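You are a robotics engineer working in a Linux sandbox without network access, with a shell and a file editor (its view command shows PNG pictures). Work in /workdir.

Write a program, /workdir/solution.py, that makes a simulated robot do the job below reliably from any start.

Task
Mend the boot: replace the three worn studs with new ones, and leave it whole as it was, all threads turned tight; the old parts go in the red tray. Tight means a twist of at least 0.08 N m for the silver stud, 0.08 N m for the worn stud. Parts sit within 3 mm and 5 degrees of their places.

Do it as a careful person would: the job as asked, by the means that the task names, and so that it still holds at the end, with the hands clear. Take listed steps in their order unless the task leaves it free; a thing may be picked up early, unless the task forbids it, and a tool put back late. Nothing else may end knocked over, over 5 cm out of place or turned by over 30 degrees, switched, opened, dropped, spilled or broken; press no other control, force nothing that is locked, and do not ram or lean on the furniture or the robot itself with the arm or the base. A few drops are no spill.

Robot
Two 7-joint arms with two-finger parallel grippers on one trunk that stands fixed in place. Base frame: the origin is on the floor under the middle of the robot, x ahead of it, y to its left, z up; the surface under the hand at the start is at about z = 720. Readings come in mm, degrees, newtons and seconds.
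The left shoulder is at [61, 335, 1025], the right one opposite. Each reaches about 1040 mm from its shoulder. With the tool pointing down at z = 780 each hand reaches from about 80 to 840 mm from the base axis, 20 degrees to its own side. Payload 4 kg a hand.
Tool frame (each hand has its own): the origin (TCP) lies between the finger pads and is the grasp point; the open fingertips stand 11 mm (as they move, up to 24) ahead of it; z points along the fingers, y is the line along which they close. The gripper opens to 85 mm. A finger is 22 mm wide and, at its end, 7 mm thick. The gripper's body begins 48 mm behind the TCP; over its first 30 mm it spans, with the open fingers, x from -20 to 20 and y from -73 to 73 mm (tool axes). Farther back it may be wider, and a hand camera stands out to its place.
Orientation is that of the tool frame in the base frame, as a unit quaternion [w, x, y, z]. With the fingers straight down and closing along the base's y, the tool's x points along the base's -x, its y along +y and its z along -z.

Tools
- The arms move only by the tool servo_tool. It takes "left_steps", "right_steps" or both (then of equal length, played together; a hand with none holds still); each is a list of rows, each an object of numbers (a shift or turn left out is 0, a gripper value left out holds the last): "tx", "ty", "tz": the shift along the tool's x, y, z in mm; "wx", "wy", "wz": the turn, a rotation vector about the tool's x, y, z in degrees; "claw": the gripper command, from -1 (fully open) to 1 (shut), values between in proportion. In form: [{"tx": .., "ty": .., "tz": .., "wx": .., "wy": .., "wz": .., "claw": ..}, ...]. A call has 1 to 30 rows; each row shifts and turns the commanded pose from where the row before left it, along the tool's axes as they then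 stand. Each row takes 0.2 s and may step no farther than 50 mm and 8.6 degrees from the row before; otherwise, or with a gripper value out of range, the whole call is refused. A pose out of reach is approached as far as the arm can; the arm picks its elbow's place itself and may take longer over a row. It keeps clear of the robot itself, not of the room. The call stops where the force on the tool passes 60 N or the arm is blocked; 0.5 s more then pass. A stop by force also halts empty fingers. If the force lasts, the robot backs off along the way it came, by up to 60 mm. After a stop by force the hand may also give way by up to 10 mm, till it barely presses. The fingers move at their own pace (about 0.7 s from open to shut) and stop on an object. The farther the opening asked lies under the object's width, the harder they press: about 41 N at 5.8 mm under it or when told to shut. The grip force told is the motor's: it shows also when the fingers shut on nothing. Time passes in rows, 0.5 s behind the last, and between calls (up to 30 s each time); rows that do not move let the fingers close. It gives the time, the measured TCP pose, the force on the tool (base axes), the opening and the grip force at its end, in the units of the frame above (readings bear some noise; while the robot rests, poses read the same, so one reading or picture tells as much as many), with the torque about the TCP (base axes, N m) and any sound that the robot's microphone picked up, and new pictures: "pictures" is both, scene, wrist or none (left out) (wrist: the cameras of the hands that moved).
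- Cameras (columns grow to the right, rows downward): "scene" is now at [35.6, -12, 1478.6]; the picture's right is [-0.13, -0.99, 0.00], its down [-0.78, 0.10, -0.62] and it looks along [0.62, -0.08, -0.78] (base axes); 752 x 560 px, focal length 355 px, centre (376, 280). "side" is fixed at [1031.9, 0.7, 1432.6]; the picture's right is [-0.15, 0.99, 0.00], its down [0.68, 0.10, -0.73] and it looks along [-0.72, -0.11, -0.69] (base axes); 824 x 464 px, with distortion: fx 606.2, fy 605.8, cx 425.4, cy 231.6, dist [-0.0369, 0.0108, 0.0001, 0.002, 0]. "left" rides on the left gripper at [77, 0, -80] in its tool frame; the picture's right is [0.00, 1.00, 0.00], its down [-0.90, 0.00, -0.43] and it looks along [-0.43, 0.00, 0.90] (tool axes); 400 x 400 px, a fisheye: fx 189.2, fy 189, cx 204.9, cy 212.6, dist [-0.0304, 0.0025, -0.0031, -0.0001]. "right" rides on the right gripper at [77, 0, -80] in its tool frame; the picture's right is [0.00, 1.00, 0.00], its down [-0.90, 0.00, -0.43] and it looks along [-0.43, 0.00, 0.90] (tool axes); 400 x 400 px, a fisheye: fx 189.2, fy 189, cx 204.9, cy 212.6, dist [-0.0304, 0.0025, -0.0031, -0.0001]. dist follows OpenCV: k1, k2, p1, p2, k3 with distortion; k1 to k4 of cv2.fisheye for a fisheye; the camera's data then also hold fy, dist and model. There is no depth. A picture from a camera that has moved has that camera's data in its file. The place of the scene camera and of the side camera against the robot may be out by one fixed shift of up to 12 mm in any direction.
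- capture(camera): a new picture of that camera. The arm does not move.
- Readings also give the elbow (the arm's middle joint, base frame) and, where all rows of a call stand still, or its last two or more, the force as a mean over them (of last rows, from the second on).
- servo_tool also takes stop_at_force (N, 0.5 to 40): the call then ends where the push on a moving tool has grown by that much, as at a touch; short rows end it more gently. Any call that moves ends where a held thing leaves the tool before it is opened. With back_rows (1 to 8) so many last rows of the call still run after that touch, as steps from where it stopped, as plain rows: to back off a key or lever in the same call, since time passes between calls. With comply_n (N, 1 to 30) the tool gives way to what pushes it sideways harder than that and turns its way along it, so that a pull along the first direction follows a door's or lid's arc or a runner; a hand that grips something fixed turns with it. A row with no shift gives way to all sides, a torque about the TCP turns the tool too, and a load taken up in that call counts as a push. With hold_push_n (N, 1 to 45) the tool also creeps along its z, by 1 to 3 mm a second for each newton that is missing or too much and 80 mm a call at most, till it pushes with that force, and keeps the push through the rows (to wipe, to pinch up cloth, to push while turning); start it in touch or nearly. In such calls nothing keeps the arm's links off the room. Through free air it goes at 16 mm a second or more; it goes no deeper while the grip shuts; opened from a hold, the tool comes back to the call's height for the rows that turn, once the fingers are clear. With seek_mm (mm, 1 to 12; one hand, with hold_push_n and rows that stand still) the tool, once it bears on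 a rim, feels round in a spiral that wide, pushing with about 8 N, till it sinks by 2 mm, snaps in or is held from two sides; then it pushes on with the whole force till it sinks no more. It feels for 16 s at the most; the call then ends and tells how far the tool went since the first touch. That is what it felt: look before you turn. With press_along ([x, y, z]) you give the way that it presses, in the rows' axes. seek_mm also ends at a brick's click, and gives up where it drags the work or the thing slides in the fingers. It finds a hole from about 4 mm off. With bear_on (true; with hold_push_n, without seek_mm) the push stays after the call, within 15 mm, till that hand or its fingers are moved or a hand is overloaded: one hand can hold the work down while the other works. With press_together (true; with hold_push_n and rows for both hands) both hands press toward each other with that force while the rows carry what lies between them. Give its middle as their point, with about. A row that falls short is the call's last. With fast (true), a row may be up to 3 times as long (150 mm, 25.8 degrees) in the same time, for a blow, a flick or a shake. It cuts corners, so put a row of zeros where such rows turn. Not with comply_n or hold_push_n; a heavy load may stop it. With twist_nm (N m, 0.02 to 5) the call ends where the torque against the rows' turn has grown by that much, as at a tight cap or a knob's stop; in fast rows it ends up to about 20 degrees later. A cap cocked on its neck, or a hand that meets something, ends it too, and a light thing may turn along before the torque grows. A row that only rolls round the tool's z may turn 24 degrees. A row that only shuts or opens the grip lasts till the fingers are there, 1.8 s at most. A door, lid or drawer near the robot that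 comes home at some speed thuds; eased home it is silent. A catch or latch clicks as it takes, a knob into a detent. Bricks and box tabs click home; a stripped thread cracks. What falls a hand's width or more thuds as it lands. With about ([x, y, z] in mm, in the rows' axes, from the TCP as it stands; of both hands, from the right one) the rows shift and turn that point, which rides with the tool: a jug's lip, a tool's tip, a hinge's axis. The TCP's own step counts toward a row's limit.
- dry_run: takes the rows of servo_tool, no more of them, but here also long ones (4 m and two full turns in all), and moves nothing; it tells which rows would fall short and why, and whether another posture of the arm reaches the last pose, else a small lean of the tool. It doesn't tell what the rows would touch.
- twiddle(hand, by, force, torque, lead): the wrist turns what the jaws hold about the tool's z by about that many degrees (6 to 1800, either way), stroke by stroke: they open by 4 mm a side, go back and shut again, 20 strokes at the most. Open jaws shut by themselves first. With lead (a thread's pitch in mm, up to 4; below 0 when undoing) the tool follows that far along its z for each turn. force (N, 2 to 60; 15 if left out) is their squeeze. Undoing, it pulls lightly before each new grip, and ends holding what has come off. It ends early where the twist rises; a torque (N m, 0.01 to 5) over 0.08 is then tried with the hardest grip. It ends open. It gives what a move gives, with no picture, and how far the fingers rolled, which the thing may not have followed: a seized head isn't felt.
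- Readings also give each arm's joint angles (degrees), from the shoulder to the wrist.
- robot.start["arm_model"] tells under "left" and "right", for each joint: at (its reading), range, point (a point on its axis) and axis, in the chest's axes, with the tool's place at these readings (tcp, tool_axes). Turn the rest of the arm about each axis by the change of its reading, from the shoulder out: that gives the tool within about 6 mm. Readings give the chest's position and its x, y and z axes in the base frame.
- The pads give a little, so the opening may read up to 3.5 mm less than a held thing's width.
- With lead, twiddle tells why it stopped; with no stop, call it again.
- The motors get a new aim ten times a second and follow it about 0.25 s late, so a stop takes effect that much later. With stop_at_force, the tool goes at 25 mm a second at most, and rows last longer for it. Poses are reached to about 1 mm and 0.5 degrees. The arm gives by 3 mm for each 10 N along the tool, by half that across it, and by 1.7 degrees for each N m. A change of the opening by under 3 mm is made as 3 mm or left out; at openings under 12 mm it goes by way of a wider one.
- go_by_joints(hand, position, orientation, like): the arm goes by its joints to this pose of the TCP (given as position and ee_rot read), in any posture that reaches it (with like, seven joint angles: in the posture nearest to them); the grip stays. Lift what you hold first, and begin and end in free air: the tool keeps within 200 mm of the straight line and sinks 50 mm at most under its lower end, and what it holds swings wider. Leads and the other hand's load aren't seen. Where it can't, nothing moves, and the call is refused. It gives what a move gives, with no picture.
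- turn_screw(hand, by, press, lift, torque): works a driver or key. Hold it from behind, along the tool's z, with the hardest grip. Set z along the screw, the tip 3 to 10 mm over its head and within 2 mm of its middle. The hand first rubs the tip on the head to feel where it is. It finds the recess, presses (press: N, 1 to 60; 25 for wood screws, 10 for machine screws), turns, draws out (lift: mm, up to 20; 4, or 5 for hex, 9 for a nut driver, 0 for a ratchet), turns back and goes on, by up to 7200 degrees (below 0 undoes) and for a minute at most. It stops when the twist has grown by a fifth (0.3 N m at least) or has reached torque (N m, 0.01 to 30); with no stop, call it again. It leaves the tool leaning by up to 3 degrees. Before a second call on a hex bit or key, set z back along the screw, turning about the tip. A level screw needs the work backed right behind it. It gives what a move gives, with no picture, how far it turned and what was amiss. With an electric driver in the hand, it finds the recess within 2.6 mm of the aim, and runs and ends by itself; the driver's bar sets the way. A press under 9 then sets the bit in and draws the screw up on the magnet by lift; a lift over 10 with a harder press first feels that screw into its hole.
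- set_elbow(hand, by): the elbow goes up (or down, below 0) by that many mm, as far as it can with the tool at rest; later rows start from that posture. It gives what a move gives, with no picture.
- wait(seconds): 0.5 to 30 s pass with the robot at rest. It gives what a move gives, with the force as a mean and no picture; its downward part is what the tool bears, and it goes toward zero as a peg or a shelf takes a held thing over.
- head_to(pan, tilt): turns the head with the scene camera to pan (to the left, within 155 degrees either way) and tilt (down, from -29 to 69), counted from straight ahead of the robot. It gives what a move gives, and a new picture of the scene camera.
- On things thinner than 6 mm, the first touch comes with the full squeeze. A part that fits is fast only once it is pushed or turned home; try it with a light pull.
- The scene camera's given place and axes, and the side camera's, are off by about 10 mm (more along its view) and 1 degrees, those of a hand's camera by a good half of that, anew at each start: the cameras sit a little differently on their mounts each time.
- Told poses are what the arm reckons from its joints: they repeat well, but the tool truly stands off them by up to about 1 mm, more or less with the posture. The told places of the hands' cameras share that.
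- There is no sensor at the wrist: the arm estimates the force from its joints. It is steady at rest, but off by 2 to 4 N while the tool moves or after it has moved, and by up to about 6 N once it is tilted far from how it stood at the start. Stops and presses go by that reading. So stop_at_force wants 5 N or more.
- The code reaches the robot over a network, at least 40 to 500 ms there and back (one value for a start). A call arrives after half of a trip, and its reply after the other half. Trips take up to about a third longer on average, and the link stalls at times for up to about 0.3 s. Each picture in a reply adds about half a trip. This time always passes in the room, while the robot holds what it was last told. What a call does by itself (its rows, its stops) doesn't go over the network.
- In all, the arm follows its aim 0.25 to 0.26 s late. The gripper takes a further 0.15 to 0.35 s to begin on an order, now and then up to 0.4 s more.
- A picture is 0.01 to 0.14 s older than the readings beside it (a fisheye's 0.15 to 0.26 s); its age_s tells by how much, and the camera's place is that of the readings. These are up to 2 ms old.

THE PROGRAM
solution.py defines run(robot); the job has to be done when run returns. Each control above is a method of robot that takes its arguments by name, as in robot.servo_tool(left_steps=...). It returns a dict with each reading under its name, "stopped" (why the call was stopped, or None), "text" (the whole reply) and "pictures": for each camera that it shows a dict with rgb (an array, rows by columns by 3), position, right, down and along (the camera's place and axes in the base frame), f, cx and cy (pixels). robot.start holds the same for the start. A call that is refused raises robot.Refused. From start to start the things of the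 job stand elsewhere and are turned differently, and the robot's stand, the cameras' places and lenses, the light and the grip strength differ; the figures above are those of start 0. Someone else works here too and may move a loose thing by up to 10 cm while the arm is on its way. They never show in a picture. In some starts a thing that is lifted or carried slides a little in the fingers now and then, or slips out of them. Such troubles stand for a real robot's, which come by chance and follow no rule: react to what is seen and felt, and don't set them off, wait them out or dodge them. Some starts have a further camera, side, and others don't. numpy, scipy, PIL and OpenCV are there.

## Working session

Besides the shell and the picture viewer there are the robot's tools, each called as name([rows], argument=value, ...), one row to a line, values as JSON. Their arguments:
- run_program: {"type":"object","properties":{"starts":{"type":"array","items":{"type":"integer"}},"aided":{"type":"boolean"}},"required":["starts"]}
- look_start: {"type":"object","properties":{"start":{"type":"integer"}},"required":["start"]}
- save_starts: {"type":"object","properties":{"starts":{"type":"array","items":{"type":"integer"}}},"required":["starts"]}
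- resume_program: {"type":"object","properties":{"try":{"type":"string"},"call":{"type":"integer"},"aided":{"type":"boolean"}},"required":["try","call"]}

Start 0 reads:
time_s: 0.0
left_position: [445.9, 110.2, 1062.6]
left_ee_rot: [-0.002, -0.003, 1.0, 0.0]
left_ft_force: [0.0, 0.0, 0.0]
left_moment: [0.0, 0.0, 0.0]
left_finger_gap: 85.1
left_grip_force: 0.0
left_joint angles: [11.4, 21.0, -26.8, 80.0, 9.3, 81.4, 141.6]
left_elbow: [206.0, 307.0, 1418.8]
right_position: [423.6, -177.7, 1082.6]
right_ee_rot: [-0.001, -0.001, 1.0, 0.0]
right_ft_force: [0.0, 0.0, 0.0]
right_moment: [0.0, 0.0, 0.0]
right_finger_gap: 85.1
right_grip_force: 0.1
right_joint angles: [-15.6, 18.0, -52.5, 85.6, 14.3, 83.5, 143.0]
right_elbow: [178.8, -371.0, 1425.9]
chest position: [0.1, 0.1, 1024.9]
chest axes: [[1.0, 0.0004, 0.0], [-0.0004, 1.0, 0.0], [0.0, 0.0, 1.0]]
head pan, tilt: [-7.5, 51.6]
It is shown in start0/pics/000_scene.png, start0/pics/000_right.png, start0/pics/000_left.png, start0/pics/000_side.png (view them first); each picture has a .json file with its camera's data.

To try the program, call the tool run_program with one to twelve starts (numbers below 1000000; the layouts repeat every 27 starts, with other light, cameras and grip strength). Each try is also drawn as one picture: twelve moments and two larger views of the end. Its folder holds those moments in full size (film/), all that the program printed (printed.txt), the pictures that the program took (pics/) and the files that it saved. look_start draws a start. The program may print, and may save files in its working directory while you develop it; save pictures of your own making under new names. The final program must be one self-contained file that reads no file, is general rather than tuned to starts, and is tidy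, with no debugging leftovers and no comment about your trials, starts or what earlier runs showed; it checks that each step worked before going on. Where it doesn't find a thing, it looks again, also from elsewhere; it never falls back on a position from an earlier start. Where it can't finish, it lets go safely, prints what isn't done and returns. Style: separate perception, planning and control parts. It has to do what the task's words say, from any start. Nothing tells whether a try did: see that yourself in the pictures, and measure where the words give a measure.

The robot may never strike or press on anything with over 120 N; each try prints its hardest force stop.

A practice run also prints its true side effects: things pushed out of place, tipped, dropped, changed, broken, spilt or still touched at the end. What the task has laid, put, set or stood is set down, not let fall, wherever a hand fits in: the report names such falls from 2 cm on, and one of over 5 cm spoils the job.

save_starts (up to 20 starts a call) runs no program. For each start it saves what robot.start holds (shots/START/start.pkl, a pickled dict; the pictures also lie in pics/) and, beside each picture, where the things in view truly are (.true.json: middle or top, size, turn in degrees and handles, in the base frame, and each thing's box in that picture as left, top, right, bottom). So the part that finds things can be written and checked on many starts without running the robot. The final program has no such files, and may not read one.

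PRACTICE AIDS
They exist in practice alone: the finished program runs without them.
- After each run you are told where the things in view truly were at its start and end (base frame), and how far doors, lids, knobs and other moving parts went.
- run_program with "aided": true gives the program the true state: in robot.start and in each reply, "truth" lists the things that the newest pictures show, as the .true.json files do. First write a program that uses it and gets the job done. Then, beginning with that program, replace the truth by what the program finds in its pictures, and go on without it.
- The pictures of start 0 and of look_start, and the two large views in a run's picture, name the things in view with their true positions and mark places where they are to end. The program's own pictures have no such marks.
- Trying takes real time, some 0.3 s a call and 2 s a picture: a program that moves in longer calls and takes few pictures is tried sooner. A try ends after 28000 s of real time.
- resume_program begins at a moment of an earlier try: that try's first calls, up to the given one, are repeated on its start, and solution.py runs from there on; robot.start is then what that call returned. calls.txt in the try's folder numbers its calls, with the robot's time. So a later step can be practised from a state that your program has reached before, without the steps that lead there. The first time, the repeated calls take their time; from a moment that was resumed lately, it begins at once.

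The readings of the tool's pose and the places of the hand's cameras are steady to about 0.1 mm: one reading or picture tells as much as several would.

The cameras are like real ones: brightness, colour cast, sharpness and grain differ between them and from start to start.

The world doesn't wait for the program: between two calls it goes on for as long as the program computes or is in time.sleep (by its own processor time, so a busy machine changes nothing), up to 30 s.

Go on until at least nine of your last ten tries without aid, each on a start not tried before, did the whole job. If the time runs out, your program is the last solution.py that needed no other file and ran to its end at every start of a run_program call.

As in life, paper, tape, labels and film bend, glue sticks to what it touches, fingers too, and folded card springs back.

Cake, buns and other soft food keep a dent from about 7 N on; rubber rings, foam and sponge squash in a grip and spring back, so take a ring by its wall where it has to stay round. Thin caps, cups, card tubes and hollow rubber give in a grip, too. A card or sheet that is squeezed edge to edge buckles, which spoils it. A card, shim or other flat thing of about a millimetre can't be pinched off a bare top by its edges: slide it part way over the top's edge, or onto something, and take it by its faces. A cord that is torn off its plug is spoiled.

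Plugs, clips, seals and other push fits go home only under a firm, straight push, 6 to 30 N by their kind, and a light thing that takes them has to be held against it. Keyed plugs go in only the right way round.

```bash
cd /workdir; ls -laR . | head -50; cat start0/pics/*.json; nproc; python3 -V
```

```text
.:
total 16
drwxr-xr-x  4 agent agent 4096 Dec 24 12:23 .
drwxr-xr-x 22 root  root  4096 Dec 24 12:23 ..
drwxr-xr-x  2 agent agent 4096 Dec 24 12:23 pics
drwxr-xr-x  3 agent agent 4096 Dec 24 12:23 start0

./pics:
total 8
drwxr-xr-x 2 agent agent 4096 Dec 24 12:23 .
drwxr-xr-x 4 agent agent 4096 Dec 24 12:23 ..

./start0:
total 12
drwxr-xr-x 3 agent agent 4096 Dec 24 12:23 .
drwxr-xr-x 4 agent agent 4096 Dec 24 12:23 ..
drwxr-xr-x 2 agent agent 4096 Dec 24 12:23 pics

./start0/pics:
total 1572
drwxr-xr-x 2 agent agent   4096 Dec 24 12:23 .
drwxr-xr-x 3 agent agent   4096 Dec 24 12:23 ..
-rw-r--r-- 1 agent agent    268 Jan  1  1970 000_left.json
-rw-r--r-- 1 agent agent 220714 Jan  1  1970 000_left.png
-rw-r--r-- 1 agent agent    271 Jan  1  1970 000_right.json
-rw-r--r-- 1 agent agent 242001 Jan  1  1970 000_right.png
-rw-r--r-- 1 agent agent    196 Jan  1  1970 000_scene.json
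-rw-r--r-- 1 agent agent 606595 Jan  1  1970 000_scene.png
-rw-r--r-- 1 agent agent    272 Jan  1  1970 000_side.json
-rw-r--r-- 1 agent agent 507544 Jan  1  1970 000_side.png
{"position": [369.7, 109.4, 1142.7], "right": [-0.0073, 1.0, 0.0021], "down": [0.903, 0.0057, 0.4295], "along": [0.4294, 0.005, -0.903], "f": 189.2, "cx": 204.9, "cy": 212.6, "fy": 189.0, "dist": [-0.0304, 0.0025, -0.0031, -0.0001], "model": "fisheye", "age_s": 0.229}{"position": [346.0, -177.5, 1162.6], "right": [-0.003, 1.0, 0.0009], "down": [0.9027, 0.0023, 0.4304], "along": [0.4304, 0.0021, -0.9027], "f": 189.2, "cx": 204.9, "cy": 212.6, "fy": 189.0, "dist": [-0.0304, 0.0025, -0.0031, -0.0001], "model": "fisheye", "age_s": 0.168}{"position": [35.6, -12.0, 1478.6], "right": [-0.1293, -0.9916, 0.0], "down": [-0.7766, 0.1013, -0.6218], "along": [0.6165, -0.0804, -0.7832], "f": 354.8, "cx": 376.0, "cy": 280.0, "age_s": 0.033}{"position": [1031.9, 0.7, 1432.6], "right": [-0.1505, 0.9886, 0.0], "down": [0.6795, 0.1034, -0.7264], "along": [-0.7181, -0.1093, -0.6873], "f": 606.2, "cx": 425.4, "cy": 231.6, "fy": 605.8, "dist": [-0.0369, 0.0108, 0.0001, 0.002, 0], "model": "radial", "age_s": 0.044}2
Python 3.13.15
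```

View /workdir/start0/pics/000_scene.png

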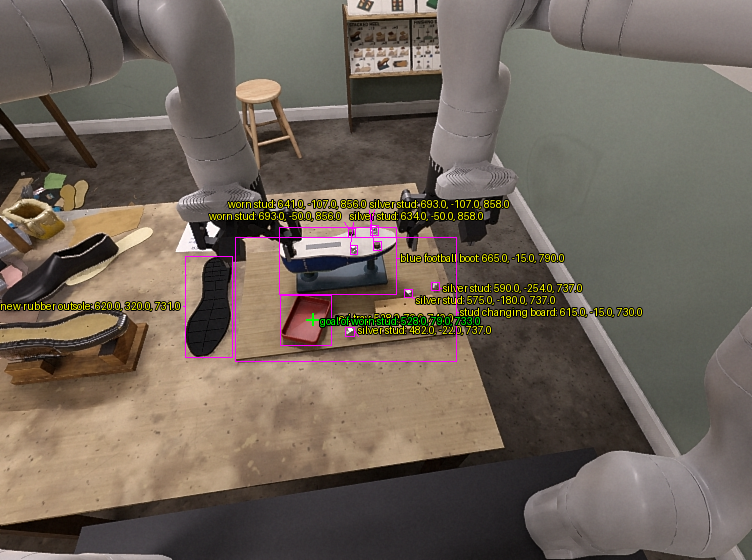

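View /workdir/start0/pics/000_right.png

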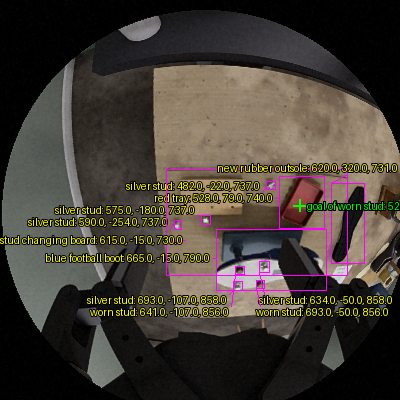

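View /workdir/start0/pics/000_left.png

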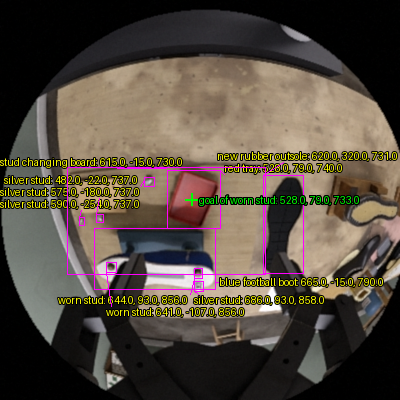

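View /workdir/start0/pics/000_side.png

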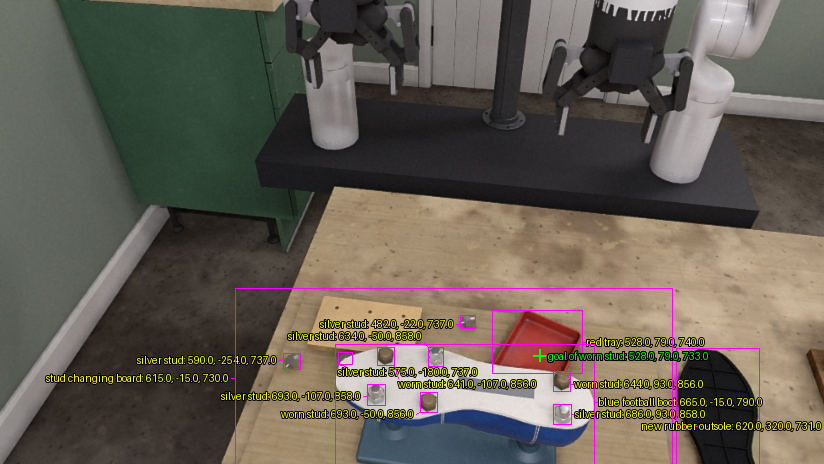

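save_starts(starts=[0,1,2,3,4,5,6,7,8,9,10,11,12,13])

```text
shots/0: start.pkl, pics/000_scene.true.json, pics/000_right.true.json, pics/000_left.true.json, pics/000_side.true.json
shots/1: start.pkl, pics/000_scene.true.json, pics/000_right.true.json, pics/000_left.true.json, pics/000_side.true.json
shots/2: start.pkl, pics/000_scene.true.json, pics/000_right.true.json, pics/000_left.true.json, pics/000_side.true.json
shots/3: start.pkl, pics/000_scene.true.json, pics/000_right.true.json, pics/000_left.true.json, pics/000_side.true.json
shots/4: start.pkl, pics/000_scene.true.json, pics/000_right.true.json, pics/000_left.true.json, pics/000_side.true.json
shots/5: start.pkl, pics/000_scene.true.json, pics/000_right.true.json, pics/000_left.true.json, pics/000_side.true.json
shots/6: start.pkl, pics/000_scene.true.json, pics/000_right.true.json, pics/000_left.true.json, pics/000_side.true.json
shots/7: start.pkl, pics/000_scene.true.json, pics/000_right.true.json, pics/000_left.true.json, pics/000_side.true.json
shots/8: start.pkl, pics/000_scene.true.json, pics/000_right.true.json, pics/000_left.true.json, pics/000_side.true.json
shots/9: start.pkl, pics/000_scene.true.json, pics/000_right.true.json, pics/000_left.true.json, pics/000_side.true.json
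shots/10: start.pkl, pics/000_scene.true.json, pics/000_right.true.json, pics/000_left.true.json, pics/000_side.true.json
shots/11: start.pkl, pics/000_scene.true.json, pics/000_right.true.json, pics/000_left.true.json, pics/000_side.true.json
shots/12: start.pkl, pics/000_scene.true.json, pics/000_right.true.json, pics/000_left.true.json, pics/000_side.true.json
shots/13: start.pkl, pics/000_scene.true.json, pics/000_right.true.json, pics/000_left.true.json, pics/000_side.true.json
```

save_starts(starts=[14,15,16,17,18,19,20,21,22,23,24,25,26])

```text
shots/14: start.pkl, pics/000_scene.true.json, pics/000_right.true.json, pics/000_left.true.json, pics/000_side.true.json
shots/15: start.pkl, pics/000_scene.true.json, pics/000_right.true.json, pics/000_left.true.json, pics/000_side.true.json
shots/16: start.pkl, pics/000_scene.true.json, pics/000_right.true.json, pics/000_left.true.json, pics/000_side.true.json
shots/17: start.pkl, pics/000_scene.true.json, pics/000_right.true.json, pics/000_left.true.json, pics/000_side.true.json
shots/18: start.pkl, pics/000_scene.true.json, pics/000_right.true.json, pics/000_left.true.json, pics/000_side.true.json
shots/19: start.pkl, pics/000_scene.true.json, pics/000_right.true.json, pics/000_left.true.json, pics/000_side.true.json
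shots/20: start.pkl, pics/000_scene.true.json, pics/000_right.true.json, pics/000_left.true.json, pics/000_side.true.json
shots/21: start.pkl, pics/000_scene.true.json, pics/000_right.true.json, pics/000_left.true.json, pics/000_side.true.json
shots/22: start.pkl, pics/000_scene.true.json, pics/000_right.true.json, pics/000_left.true.json, pics/000_side.true.json
shots/23: start.pkl, pics/000_scene.true.json, pics/000_right.true.json, pics/000_left.true.json, pics/000_side.true.json
shots/24: start.pkl, pics/000_scene.true.json, pics/000_right.true.json, pics/000_left.true.json, pics/000_side.true.json
shots/25: start.pkl, pics/000_scene.true.json, pics/000_right.true.json, pics/000_left.true.json, pics/000_side.true.json
shots/26: start.pkl, pics/000_scene.true.json, pics/000_right.true.json, pics/000_left.true.json, pics/000_side.true.json
```

```bash
cd /workdir; ls shots/0 shots/0/pics; cat shots/0/pics/000_side.true.json; echo; python3 -c "
import pickle
s=pickle.load(open('shots/0/start.pkl','rb'))
for k,v in s.items():
    if k=='pictures':
        for c,p in v.items(): print(c,{a:(b if a!='rgb' else b.shape) for a,b in p.items()})
    else: print(k,repr(v))
"
```

```text
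shots/0:
pics
start.pkl

shots/0/pics:
000_left.json
000_left.png
000_left.true.json
000_right.json
000_right.png
000_right.true.json
000_scene.json
000_scene.png
000_scene.true.json
000_side.json
000_side.png
000_side.true.json
{"time_s": 0.0, "things": [{"name": "silver stud", "centre": [590.0, -254.0, 737.0], "size": [17.0, 20.0, 22.0], "yaw": 157.0, "tilt": 91, "foot_top_z": [729.0, 746.0], "box": [283, 353, 300, 369]}, {"name": "silver stud", "centre": [686.0, 93.0, 858.0], "size": [17.0, 20.0, 22.0], "yaw": -90.0, "tilt": 0, "foot_top_z": [847.0, 869.0], "box": [553, 404, 571, 424]}, {"name": "silver stud", "centre": [634.0, -50.0, 858.0], "size": [17.0, 20.0, 22.0], "yaw": -90.0, "tilt": 0, "foot_top_z": [847.0, 869.0], "box": [428, 347, 443, 366]}, {"name": "silver stud", "centre": [575.0, -180.0, 737.0], "size": [17.0, 20.0, 22.0], "yaw": 28.0, "tilt": 91, "foot_top_z": [729.0, 746.0], "box": [338, 352, 352, 364]}, {"name": "silver stud", "centre": [482.0, -22.0, 737.0], "size": [17.0, 20.0, 22.0], "yaw": 119.0, "tilt": 91, "foot_top_z": [729.0, 746.0], "box": [460, 315, 475, 328]}, {"name": "silver stud", "centre": [693.0, -107.0, 858.0], "size": [17.0, 20.0, 22.0], "yaw": -90.0, "tilt": 0, "foot_top_z": [847.0, 869.0], "box": [367, 384, 385, 405]}, {"name": "worn stud", "centre": [644.0, 93.0, 856.0], "size": [17.0, 20.0, 18.0], "yaw": -90.0, "tilt": 0, "foot_top_z": [847.0, 865.0], "box": [553, 371, 570, 391]}, {"name": "worn stud", "centre": [693.0, -50.0, 856.0], "size": [17.0, 20.0, 18.0], "yaw": -90.0, "tilt": 0, "foot_top_z": [847.0, 865.0], "box": [420, 392, 437, 412]}, {"name": "worn stud", "centre": [641.0, -107.0, 856.0], "size": [17.0, 20.0, 18.0], "yaw": -90.0, "tilt": 0, "foot_top_z": [847.0, 865.0], "box": [377, 347, 394, 365]}, {"name": "stud tray",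 "top": [528.0, 79.0, 733.0], "size": [114.0, 84.0], "yaw": -21.0}, {"name": "red tray", "centre": [528.0, 79.0, 740.0], "size": [120.0, 90.0, 22.0], "yaw": -21.0, "tilt": 0, "foot_top_z": [729.0, 751.0], "box": [492, 310, 582, 373]}, {"name": "blue football boot", "centre": [665.0, -15.0, 790.0], "size": [285.0, 100.0, 123.0], "yaw": -90.0, "tilt": 0, "foot_top_z": [729.0, 852.0], "box": [335, 344, 594, 474]}, {"name": "stud changing board", "centre": [615.0, -15.0, 730.0], "size": [520.0, 330.0, 21.0], "yaw": -90.0, "tilt": 0, "foot_top_z": [720.0, 741.0], "box": [235, 288, 672, 474]}, {"name": "new rubber outsole", "centre": [620.0, 320.0, 731.0], "size": [295.0, 99.0, 21.0], "yaw": -180.0, "tilt": 0, "foot_top_z": [720.0, 741.0], "box": [676, 348, 759, 474]}]}
stopped None
text 'time_s: 0.0\nleft_position: [445.9, 110.2, 1062.6]\nleft_ee_rot: [-0.002, -0.003, 1.0, 0.0]\nleft_ft_force: [0.0, 0.0, 0.0]\nleft_moment: [0.0, 0.0, 0.0]\nleft_finger_gap: 85.1\nleft_grip_force: 0.0\nleft_joint angles: [11.4, 21.0, -26.8, 80.0, 9.3, 81.4, 141.6]\nleft_elbow: [206.0, 307.0, 1418.8]\nright_position: [423.6, -177.7, 1082.6]\nright_ee_rot: [-0.001, -0.001, 1.0, 0.0]\nright_ft_force: [0.0, 0.0, 0.0]\nright_moment: [0.0, 0.0, 0.0]\nright_finger_gap: 85.1\nright_grip_force: 0.1\nright_joint angles: [-15.6, 18.0, -52.5, 85.6, 14.3, 83.5, 143.0]\nright_elbow: [178.8, -371.0, 1425.9]\nchest position: [0.1, 0.1, 1024.9]\nchest axes: [[1.0, 0.0004, 0.0], [-0.0004, 1.0, 0.0], [0.0, 0.0, 1.0]]\nhead pan, tilt: [-7.5, 51.6]'
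time_s 0.0
left_position [445.9, 110.2, 1062.6]
left_ee_rot [-0.002, -0.003, 1.0, 0.0]
left_ft_force [0.0, 0.0, 0.0]
left_moment [0.0, 0.0, 0.0]
left_finger_gap 85.1
left_grip_force 0.0
left_joint angles [11.4, 21.0, -26.8, 80.0, 9.3, 81.4, 141.6]
left_elbow [206.0, 307.0, 1418.8]
right_position [423.6, -177.7, 1082.6]
right_ee_rot [-0.001, -0.001, 1.0, 0.0]
right_ft_force [0.0, 0.0, 0.0]
right_moment [0.0, 0.0, 0.0]
right_finger_gap 85.1
right_grip_force 0.1
right_joint angles [-15.6, 18.0, -52.5, 85.6, 14.3, 83.5, 143.0]
right_elbow [178.8, -371.0, 1425.9]
chest position [0.1, 0.1, 1024.9]
chest axes [[1.0, 0.0004, 0.0], [-0.0004, 1.0, 0.0], [0.0, 0.0, 1.0]]
head pan, tilt [-7.5, 51.6]
scene {'position': array([  35.6,  -12. , 1478.6]), 'right': array([-0.1293, -0.9916,  0.    ]), 'down': array([-0.7766,  0.1013, -0.6218]), 'along': array([ 0.6165, -0.0804, -0.7832]), 'f': 354.8, 'cx': 376.0, 'cy': 280.0, 'age_s': 0.033, 'rgb': (560, 752, 3)}
right {'position': array([ 346. , -177.5, 1162.6]), 'right': array([-3.e-03,  1.e+00,  9.e-04]), 'down': array([0.9027, 0.0023, 0.4304]), 'along': array([ 0.4304,  0.0021, -0.9027]), 'f': 189.2, 'cx': 204.9, 'cy': 212.6, 'fy': 189.0, 'dist': array([-0.0304,  0.0025, -0.0031, -0.0001]), 'model': 'fisheye', 'age_s': 0.168, 'rgb': (400, 400, 3)}
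left {'position': array([ 369.7,  109.4, 1142.7]), 'right': array([-0.0073,  1.    ,  0.0021]), 'down': array([0.903 , 0.0057, 0.4295]), 'along': array([ 0.4294,  0.005 , -0.903 ]), 'f': 189.2, 'cx': 204.9, 'cy': 212.6, 'fy': 189.0, 'dist': array([-0.0304,  0.0025, -0.0031, -0.0001]), 'model': 'fisheye', 'age_s': 0.229, 'rgb': (400, 400, 3)}
side {'position': array([1.0319e+03, 7.0000e-01, 1.4326e+03]), 'right': array([-0.1505,  0.9886,  0.    ]), 'down': array([ 0.6795,  0.1034, -0.7264]), 'along': array([-0.7181, -0.1093, -0.6873]), 'f': 606.2, 'cx': 425.4, 'cy': 231.6, 'fy': 605.8, 'dist': array([-0.0369,  0.0108,  0.0001,  0.002 ,  0.    ]), 'model': 'radial', 'age_s': 0.044, 'rgb': (464, 824, 3)}
arm_model {'left': {'at': [11.36, 20.98, -26.84, 79.96, 9.33, 81.43, 141.6], 'range': [[-175.0, 175.0], [-126.0, 126.0], [-175.0, 175.0], [2.0, 145.0], [-175.0, 175.0], [-117.0, 117.0], [-175.0, 175.0]], 'point': [[60.0, 330.0, -128.4], [61.1, 335.3, 0.0], [136.2, 326.7, 196.4], [206.2, 306.8, 393.9], [364.6, 174.7, 363.3], [446.9, 109.9, 347.2], [446.3, 109.9, 179.8]], 'axis': [[0.0, 0.0, -1.0], [0.197, 0.9804, 0.0], [0.351, -0.0705, 0.9337], [0.5891, 0.7917, -0.1617], [0.7779, -0.6098, -0.1518], [0.6167, 0.7872, -0.0015], [-0.0032, 0.0006, -1.0]], 'slides': [False, False, False, False, False, False, False], 'tcp': [445.8, 110.0, 37.7], 'tool_axes': [[-1.0, -0.0057, 0.0032], [-0.0057, 1.0, 0.0006], [-0.0032, 0.0006, -1.0]]}, 'right': {'at': [-15.65, 18.03, -52.46, 85.58, 14.27, 83.52, 142.99], 'range': [[-175.0, 175.0], [-126.0, 126.0], [-175.0, 175.0], [2.0, 145.0], [-175.0, 175.0], [-117.0, 117.0], [-175.0, 175.0]], 'point': [[60.0, -330.0, -128.4], [58.6, -335.2, 0.0], [119.5, -358.9, 200.0], [178.7, -371.4, 401.7], [340.3, -241.5, 379.3], [424.1, -177.9, 367.2], [423.7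, -177.9, 199.7]], 'axis': [[0.0, 0.0, 1.0], [0.2697, 0.9629, 0.0], [-0.2981, 0.0835, -0.9509], [-0.5618, 0.79, 0.2455], [-0.7924, -0.5991, 0.1147], [-0.603, 0.7977, 0.0005], [0.0018, 0.0007, 1.0]], 'slides': [False, False, False, False, False, False, False], 'tcp': [423.4, -178.0, 57.7], 'tool_axes': [[-1.0, -0.0013, 0.0018], [-0.0013, 1.0, -0.0007], [-0.0018, -0.0007, -1.0]]}}
```

```bash
cd /workdir; cat > summ.py <<'E'
import pickle, json, glob, sys
for n in range(27):
    s=pickle.load(open(f'shots/{n}/start.pkl','rb'))
    th={}
    for f in glob.glob(f'shots/{n}/pics/*.true.json'):
        for t in json.load(open(f))['things']:
            th[(t['name'],tuple(t.get('centre',t.get('top'))))]=t
    print('==',n,list(s['pictures']),s['left_position'],s['right_position'],s['head pan, tilt'],s['chest position'], s['pictures']['left']['f'], s['pictures']['left'].get('model'), s['pictures']['left']['rgb'].shape)
    for k in sorted(th):
        t=th[k]
        if k[0]=='stud tray': continue
        print('   ',k[0],k[1],t['size'],t['yaw'],t.get('tilt'))
E
python3 summ.py | cut -c1-200
```

```text
== 0 ['scene', 'right', 'left', 'side'] [445.9, 110.2, 1062.6] [423.6, -177.7, 1082.6] [-7.5, 51.6] [0.1, 0.1, 1024.9] 189.2 fisheye (400, 400, 3)
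    blue football boot (665.0, -15.0, 790.0) [285.0, 100.0, 123.0] -90.0 0
    new rubber outsole (620.0, 320.0, 731.0) [295.0, 99.0, 21.0] -180.0 0
    red tray (528.0, 79.0, 740.0) [120.0, 90.0, 22.0] -21.0 0
    silver stud (482.0, -22.0, 737.0) [17.0, 20.0, 22.0] 119.0 91
    silver stud (575.0, -180.0, 737.0) [17.0, 20.0, 22.0] 28.0 91
    silver stud (590.0, -254.0, 737.0) [17.0, 20.0, 22.0] 157.0 91
    silver stud (634.0, -50.0, 858.0) [17.0, 20.0, 22.0] -90.0 0
    silver stud (686.0, 93.0, 858.0) [17.0, 20.0, 22.0] -90.0 0
    silver stud (693.0, -107.0, 858.0) [17.0, 20.0, 22.0] -90.0 0
    stud changing board (615.0, -15.0, 730.0) [520.0, 330.0, 21.0] -90.0 0
    worn stud (641.0, -107.0, 856.0) [17.0, 20.0, 18.0] -90.0 0
    worn stud (644.0, 93.0, 856.0) [17.0, 20.0, 18.0] -90.0 0
    worn stud (693.0, -50.0, 856.0) [17.0, 20.0, 18.0] -90.0 0
== 1 ['scene', 'right', 'left', 'side'] [415.9, 196.5, 1121.3] [430.2, -162.7, 1145.3] [3.9, 54.8] [0.0, 0.0, 1024.9] 189.2 fisheye (400, 400, 3)
    blue football boot (665.0, -15.0, 790.0) [285.0, 100.0, 123.0] -90.0 0
    red tray (515.0, 155.0, 740.0) [120.0, 90.0, 22.0] -90.0 0
    silver stud (518.0, -25.0, 737.0) [17.0, 20.0, 22.0] -15.0 91
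    silver stud (531.0, 27.0, 737.0) [17.0, 20.0, 22.0] -114.0 91
    silver stud (634.0, -50.0, 858.0) [17.0, 20.0, 22.0] -90.0 0
    silver stud (686.0, 93.0, 858.0) [17.0, 20.0, 22.0] -90.0 0
    silver stud (693.0, -107.0, 858.0) [17.0, 20.0, 22.0] -90.0 0
    silver stud (707.0, -218.0, 737.0) [17.0, 20.0, 22.0] 152.0 91
    worn stud (641.0, -107.0, 856.0) [17.0, 20.0, 18.0] -90.0 0
    worn stud (644.0, 93.0, 856.0) [17.0, 20.0, 18.0] -90.0 0
    worn stud (693.0, -50.0, 856.0) [17.0, 20.0, 18.0] -90.0 0
== 2 ['scene', 'right', 'left', 'side'] [430.3, 162.6, 1148.8] [491.9, -230.7, 1054.9] [9.7, 58.6] [0.1, 0.0, 1024.8] 189.2 fisheye (400, 400, 3)
    blue football boot (665.0, -15.0, 790.0) [285.0, 100.0, 123.0] -90.0 0
    red tray (516.0, 68.0, 740.0) [120.0, 90.0, 22.0] -142.0 0
    silver stud (460.0, -193.0, 738.0) [17.0, 20.0, 22.0] -172.0 115
    silver stud (492.0, -273.0, 738.0) [17.0, 20.0, 22.0] -172.0 111
    silver stud (582.0, -177.0, 737.0) [17.0, 20.0, 22.0] 51.0 91
    silver stud (634.0, -50.0, 858.0) [17.0, 20.0, 22.0] -90.0 0
    silver stud (686.0, 93.0, 858.0) [17.0, 20.0, 22.0] -90.0 0
    silver stud (693.0, -107.0, 858.0) [17.0, 20.0, 22.0] -90.0 0
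    stud changing board (615.0, -15.0, 730.0) [520.0, 330.0, 21.0] -90.0 0
    worn stud (641.0, -107.0, 856.0) [17.0, 20.0, 18.0] -90.0 0
    worn stud (644.0, 93.0, 856.0) [17.0, 20.0, 18.0] -90.0 0
    worn stud (693.0, -50.0, 856.0) [17.0, 20.0, 18.0] -90.0 0
== 3 ['scene', 'right', 'left', 'side'] [542.8, -13.6, 1082.2] [435.7, -614.6, 1048.1] [-26.2, 48.8] [0.1, -0.1, 1024.9] 189.2 fisheye (400, 400, 3)
    blue football boot (585.0, -435.0, 790.0) [285.0, 100.0, 123.0] 90.0 0
    new rubber outsole (630.0, -770.0, 731.0) [295.0, 99.0, 21.0] 0.0 0Traceback (most recent call last):
  File "/workdir/summ.py", line 12, in <module>
    print('   ',k[0],k[1],t['size'],t['yaw'],t.get('tilt'))
                          ~^^^^^^^^
KeyError: 'size'
```

```bash
cd /workdir; python3 -c "
from PIL import Image
ims=[Image.open(f'shots/{n}/pics/000_scene.png').crop((126,130,626,430)) for n in range(12)]
W=Image.new('RGB',(1500,1200))
for i,m in enumerate(ims): W.paste(m,((i%3)*500,(i//3)*300))
W.save('m1.png')
Image.open('shots/0/pics/000_side.png').crop((250,270,680,464)).resize((1720,776),Image.LANCZOS).save('m2.png')
"
```

```text
(no output)
```

```bash
cd /workdir; cat > summ.py <<'E'
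import pickle, json, glob, sys
for n in range(27):
    s=pickle.load(open(f'shots/{n}/start.pkl','rb'))
    th={}
    for f in glob.glob(f'shots/{n}/pics/*.true.json'):
        for t in json.load(open(f))['things']:
            th[(t['name'],tuple(t.get('centre',t.get('top'))))]=t
    print('==',n,'side' in s['pictures'],s['left_position'],s['right_position'],s['head pan, tilt'])
    o=[]
    for k in sorted(th):
        t=th[k]
        if k[0]=='stud tray': continue
        nm={'blue football boot':'BOOT','silver stud':'s','worn stud':'w','red tray':'TRAY','stud changing board':'BOARD'}.get(k[0],k[0])
        o.append(f"{nm}{tuple(int(v) for v in k[1])}".replace(' ','')+(f"y{t.get('yaw')}t{t.get('tilt')}" if k[1][2]<800 else ''))
    print('   ',' '.join(o))
E
python3 summ.py
```

```text
== 0 True [445.9, 110.2, 1062.6] [423.6, -177.7, 1082.6] [-7.5, 51.6]
    BOOT(665,-15,790)y-90.0t0 newrubberoutsole(620,320,731)y-180.0t0 TRAY(528,79,740)y-21.0t0 s(482,-22,737)y119.0t91 s(575,-180,737)y28.0t91 s(590,-254,737)y157.0t91 s(634,-50,858) s(686,93,858) s(693,-107,858) BOARD(615,-15,730)y-90.0t0 w(641,-107,856) w(644,93,856) w(693,-50,856)
== 1 True [415.9, 196.5, 1121.3] [430.2, -162.7, 1145.3] [3.9, 54.8]
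    BOOT(665,-15,790)y-90.0t0 TRAY(515,155,740)y-90.0t0 s(518,-25,737)y-15.0t91 s(531,27,737)y-114.0t91 s(634,-50,858) s(686,93,858) s(693,-107,858) s(707,-218,737)y152.0t91 w(641,-107,856) w(644,93,856) w(693,-50,856)
== 2 True [430.3, 162.6, 1148.8] [491.9, -230.7, 1054.9] [9.7, 58.6]
    BOOT(665,-15,790)y-90.0t0 TRAY(516,68,740)y-142.0t0 s(460,-193,738)y-172.0t115 s(492,-273,738)y-172.0t111 s(582,-177,737)y51.0t91 s(634,-50,858) s(686,93,858) s(693,-107,858) BOARD(615,-15,730)y-90.0t0 w(641,-107,856) w(644,93,856) w(693,-50,856)
== 3 True [542.8, -13.6, 1082.2] [435.7, -614.6, 1048.1] [-26.2, 48.8]
    BOOT(585,-435,790)y90.0t0 newrubberoutsole(630,-770,731)y0.0t0 ordersheet(330,-840,720)yNonetNone s(454,-349,728)y174.0t91 s(557,-343,858) s(564,-543,858) s(616,-400,858) s(644,-186,737)y161.0t91 s(706,-372,737)y71.0t91 BOARD(635,-435,730)y90.0t0 w(557,-400,856) w(606,-543,856) w(609,-343,856)
== 4 True [411.0, 206.6, 1111.5] [478.7, -257.2, 1055.8] [-1.3, 51.4]
    BOOT(665,35,790)y-90.0t0 TRAY(512,72,740)y127.0t0 s(520,-206,737)y83.0t91 s(624,-136,737)y-34.0t91 s(634,0,858) s(686,143,858) s(693,-57,858) s(767,76,737)y-62.0t91 w(641,-57,856) w(644,143,856) w(693,0,856)
== 5 True [489.2, 236.9, 1044.1] [419.5, -188.8, 1076.9] [6.1, 57.3]
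    BOOT(665,-15,790)y-90.0t0 lastedblackshoe(515,590,786)y-90.0t1 newrubberoutsole(620,320,731)y-180.0t0 TRAY(515,155,740)y-90.0t0 s(495,-14,738)y58.0t111 s(522,71,737)y155.0t91 s(576,-152,737)y55.0t91 s(634,-50,858) s(686,93,858) s(693,-107,858) BOARD(615,-15,730)y-90.0t0 w(641,-107,856) w(644,93,856) w(693,-50,856)
== 6 True [455.4, -69.4, 1096.1] [376.5, -479.5, 1150.3] [-29.9, 48.0]
    BOOT(585,-435,790)y90.0t0 s(447,-367,728)y-137.0t91 s(508,-391,737)y-68.0t91 s(557,-343,858) s(564,-543,858) s(616,-400,858) s(671,-514,737)y-72.0t91 w(557,-400,856) w(606,-543,856) w(609,-343,856)
== 7 True [363.4, 96.7, 1140.1] [382.2, -256.7, 1118.1] [-8.4, 48.6]
    s(485,-248,730)y176.0t35 s(648,-386,728)y178.0t91 s(684,-150,858) s(736,-7,858) s(737,-336,737)y177.0t91 s(743,-207,858) w(691,-207,856) w(694,-7,856) w(743,-150,856)
== 8 True [435.3, 147.6, 1067.9] [419.2, -188.0, 1072.4] [-14.6, 53.6]
    BOOT(665,-15,790)y-90.0t0 newrubberoutsole(620,320,731)y-180.0t0 TRAY(515,155,740)y-90.0t0 s(478,-58,738)y-8.0t111 s(479,-266,738)y-77.0t111 s(634,-50,858) s(686,93,858) s(693,-107,858) s(758,-164,737)y150.0t91 BOARD(615,-15,730)y-90.0t0 w(641,-107,856) w(644,93,856) w(693,-50,856)
== 9 True [373.6, -40.9, 1052.9] [321.2, -493.5, 1114.7] [-38.8, 44.1]
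    BOOT(585,-435,790)y90.0t0 s(475,-571,737)y124.0t91 s(557,-343,858) s(564,-543,858) s(616,-400,858) s(674,-350,737)y49.0t91 s(712,-496,737)y-131.0t91 w(557,-400,856) w(606,-543,856) w(609,-343,856)
== 10 True [430.5, 162.2, 1136.6] [403.9, -219.9, 1099.6] [8.4, 59.4]
    BOOT(665,-15,790)y-90.0t0 TRAY(515,155,740)y-90.0t0 s(532,-55,737)y61.0t91 s(576,-245,737)y-31.0t91 s(634,-50,858) s(686,93,858) s(693,-107,858) s(757,11,737)y81.0t91 w(641,-107,856) w(644,93,856) w(693,-50,856)
== 11 True [431.9, 157.2, 1102.7] [426.1, -174.0, 1088.8] [2.1, 50.6]
    BOOT(665,-15,790)y-90.0t0 TRAY(515,155,740)y-90.0t0 s(487,12,737)y-2.0t91 s(570,-286,729)y171.0t111 s(576,-123,737)y11.0t91 s(634,-50,858) s(686,93,858) s(693,-107,858) BOARD(615,-15,730)y-90.0t0 w(641,-107,856) w(644,93,856) w(693,-50,856)
== 12 True [412.6, 202.3, 1079.8] [472.0, -270.0, 1060.2] [6.6, 53.1]
    BOOT(665,-15,790)y-90.0t0 newrubberoutsole(620,320,731)y-180.0t0 TRAY(515,155,740)y-90.0t0 s(452,-111,737)y-72.0t91 s(549,37,737)y156.0t91 s(634,-50,858) s(686,93,858) s(693,-107,858) s(745,-187,737)y-156.0t91 BOARD(615,-15,730)y-90.0t0 w(641,-107,856) w(644,93,856) w(693,-50,856)
== 13 True [437.7, 141.2, 1058.9] [411.2, -206.1, 1149.3] [-6.2, 49.8]
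    BOOT(665,-15,790)y-90.0t0 newrubberoutsole(620,320,731)y-180.0t0 TRAY(515,155,740)y-90.0t0 s(537,-57,737)y-18.0t91 s(560,1,737)y48.0t91 s(576,-196,737)y72.0t91 s(634,-50,858) s(686,93,858) s(693,-107,858) BOARD(615,-15,730)y-90.0t0 w(641,-107,856) w(644,93,856) w(693,-50,856)
== 14 True [428.8, 163.8, 1104.1] [489.6, -234.8, 1064.4] [-17.9, 57.1]
    BOOT(665,-15,790)y-90.0t0 TRAY(515,155,740)y-90.0t0 s(509,-293,729)y-18.0t111 s(510,64,737)y57.0t91 s(563,-80,738)y46.0t111 s(634,-50,858) s(686,93,858) s(693,-107,858) BOARD(615,-15,730)y-90.0t0 w(641,-107,856) w(644,93,856) w(693,-50,856)
== 15 True [458.0, 39.8, 1150.4] [359.4, -287.0, 1148.6] [-12.6, 44.2]
    s(629,-235,737)y140.0t91 s(677,-440,737)y-54.0t91 s(696,-272,858) s(697,-354,858) s(720,-423,737)y171.0t91 s(834,-207,858) w(660,-317,856) w(737,-313,856) w(804,-178,856)
== 16 True [440.1, 133.3, 1090.8] [406.4, -215.6, 1138.4] [-16.5, 53.1]
    BOOT(665,-15,790)y-90.0t0 TRAY(515,155,740)y-90.0t0 s(459,-209,737)y-152.0t91 s(533,-273,737)y110.0t91 s(628,-187,737)y26.0t91 s(634,-50,858) s(686,93,858) s(693,-107,858) BOARD(615,-15,730)y-90.0t0 w(641,-107,856) w(644,93,856) w(693,-50,856)
== 17 True [414.1, 200.0, 1134.3] [401.8, -224.7, 1107.9] [-2.1, 50.9]
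    TRAY(517,73,740)y-90.0t0 s(459,-165,738)y58.0t111 s(590,115,737)y162.0t91 s(594,-189,737)y-110.0t91 s(634,-50,858) s(686,93,858) s(693,-107,858) w(641,-107,856) w(644,93,856) w(693,-50,856)
== 18 True [459.6, -10.8, 1150.6] [454.2, -599.6, 1066.1] [-28.2, 48.4]
    BOOT(585,-435,790)y90.0t0 newrubberoutsole(630,-770,731)y0.0t0 ordersheet(330,-840,720)yNonetNone TRAY(725,-544,740)y172.0t0 s(496,-325,737)y-51.0t91 s(557,-343,858) s(564,-543,858) s(616,-400,858) s(672,-321,737)y-132.0t91 s(704,-444,737)y143.0t91 BOARD(635,-435,730)y90.0t0 w(557,-400,856) w(606,-543,856) w(609,-343,856)
== 19 True [359.7, 110.9, 1144.2] [458.1, -291.0, 1050.2] [-1.2, 50.9]
    BOOT(665,-115,790)y-90.0t0 TRAY(515,55,740)y-90.0t0 s(527,-105,737)y131.0t91 s(564,-182,738)y94.0t102 s(634,-150,858) s(686,-7,858) s(693,-207,858) s(757,-107,737)y32.0t91 BOARD(615,-115,730)y-90.0t0 w(641,-207,856) w(644,-7,856) w(693,-150,856)
== 20 True [436.8, 142.1, 1093.9] [422.1, -183.0, 1081.7] [-7.0, 53.1]
    BOOT(665,-15,790)y-90.0t0 TRAY(504,14,740)y-123.0t0 s(581,-156,737)y37.0t91 s(583,-103,737)y63.0t91 s(634,-50,858) s(686,93,858) s(693,-107,858) s(813,-140,728)y-1.0t91 BOARD(615,-15,730)y-90.0t0 w(641,-107,856) w(644,93,856) w(693,-50,856)
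== 21 True [448.8, 100.3, 1096.5] [481.0, -253.8, 1059.2] [-19.2, 47.2]
    BOOT(665,-115,790)y-90.0t0 newrubberoutsole(620,220,731)y-180.0t0 TRAY(515,55,740)y-90.0t0 s(580,-150,737)y-150.0t91 s(585,-357,737)y-159.0t91 s(634,-150,858) s(686,-7,858) s(693,-207,858) s(706,69,737)y-37.0t91 BOARD(615,-115,730)y-90.0t0 w(641,-207,856) w(644,-7,856) w(693,-150,856)
== 22 True [459.9, 3.5, 1150.6] [445.5, -397.6, 1081.5] [-16.9, 50.3]
    BOOT(665,-215,790)y-90.0t0 TRAY(512,-174,740)y122.0t0 s(594,-29,737)y113.0t91 s(634,-250,858) s(686,-107,858) s(693,-307,858) s(712,-397,737)y-126.0t91 s(754,-344,737)y-157.0t91 BOARD(615,-215,730)y-90.0t0 w(641,-307,856) w(644,-107,856) w(693,-250,856)
== 23 True [430.3, 162.3, 1077.1] [467.7, -276.6, 1059.7] [-8.0, 51.0]
    BOOT(665,-15,790)y-90.0t0 newrubberoutsole(620,320,731)y-180.0t0 TRAY(517,46,740)y-177.0t0 s(455,-204,737)y123.0t91 s(513,-65,737)y14.0t91 s(634,-50,858) s(686,93,858) s(693,-107,858) s(743,-159,737)y-28.0t91 BOARD(615,-15,730)y-90.0t0 w(641,-107,856) w(644,93,856) w(693,-50,856)
== 24 True [540.2, -55.3, 1077.0] [464.4, -484.9, 1066.4] [-26.5, 48.1]
    BOOT(585,-435,790)y90.0t0 TRAY(724,-543,740)y-157.0t0 s(492,-330,737)y-41.0t91 s(557,-343,858) s(564,-543,858) s(616,-400,858) s(679,-281,737)y-90.0t91 s(759,-442,737)y75.0t91 BOARD(635,-435,730)y90.0t0 w(557,-400,856) w(606,-543,856) w(609,-343,856)
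== 25 True [429.4, 164.5, 1110.6] [420.1, -187.0, 1141.8] [6.9, 51.9]
    BOOT(665,35,790)y-90.0t0 TRAY(515,205,740)y-90.0t0 s(507,-214,738)y44.0t111 s(568,53,737)y171.0t91 s(598,-190,737)y47.0t91 s(634,0,858) s(686,143,858) s(693,-57,858) BOARD(615,35,730)y-90.0t0 w(641,-57,856) w(644,143,856) w(693,0,856)
== 26 True [488.2, 239.5, 1066.2] [504.2, -202.5, 1053.0] [7.3, 50.5]
    BOOT(665,35,790)y-90.0t0 newrubberoutsole(620,370,731)y-180.0t0 TRAY(515,205,740)y-90.0t0 s(506,67,737)y32.0t91 s(562,108,737)y-39.0t91 s(575,-164,737)y106.0t91 s(634,0,858) s(686,143,858) s(693,-57,858) BOARD(615,35,730)y-90.0t0 w(641,-57,856) w(644,143,856) w(693,0,856)
```

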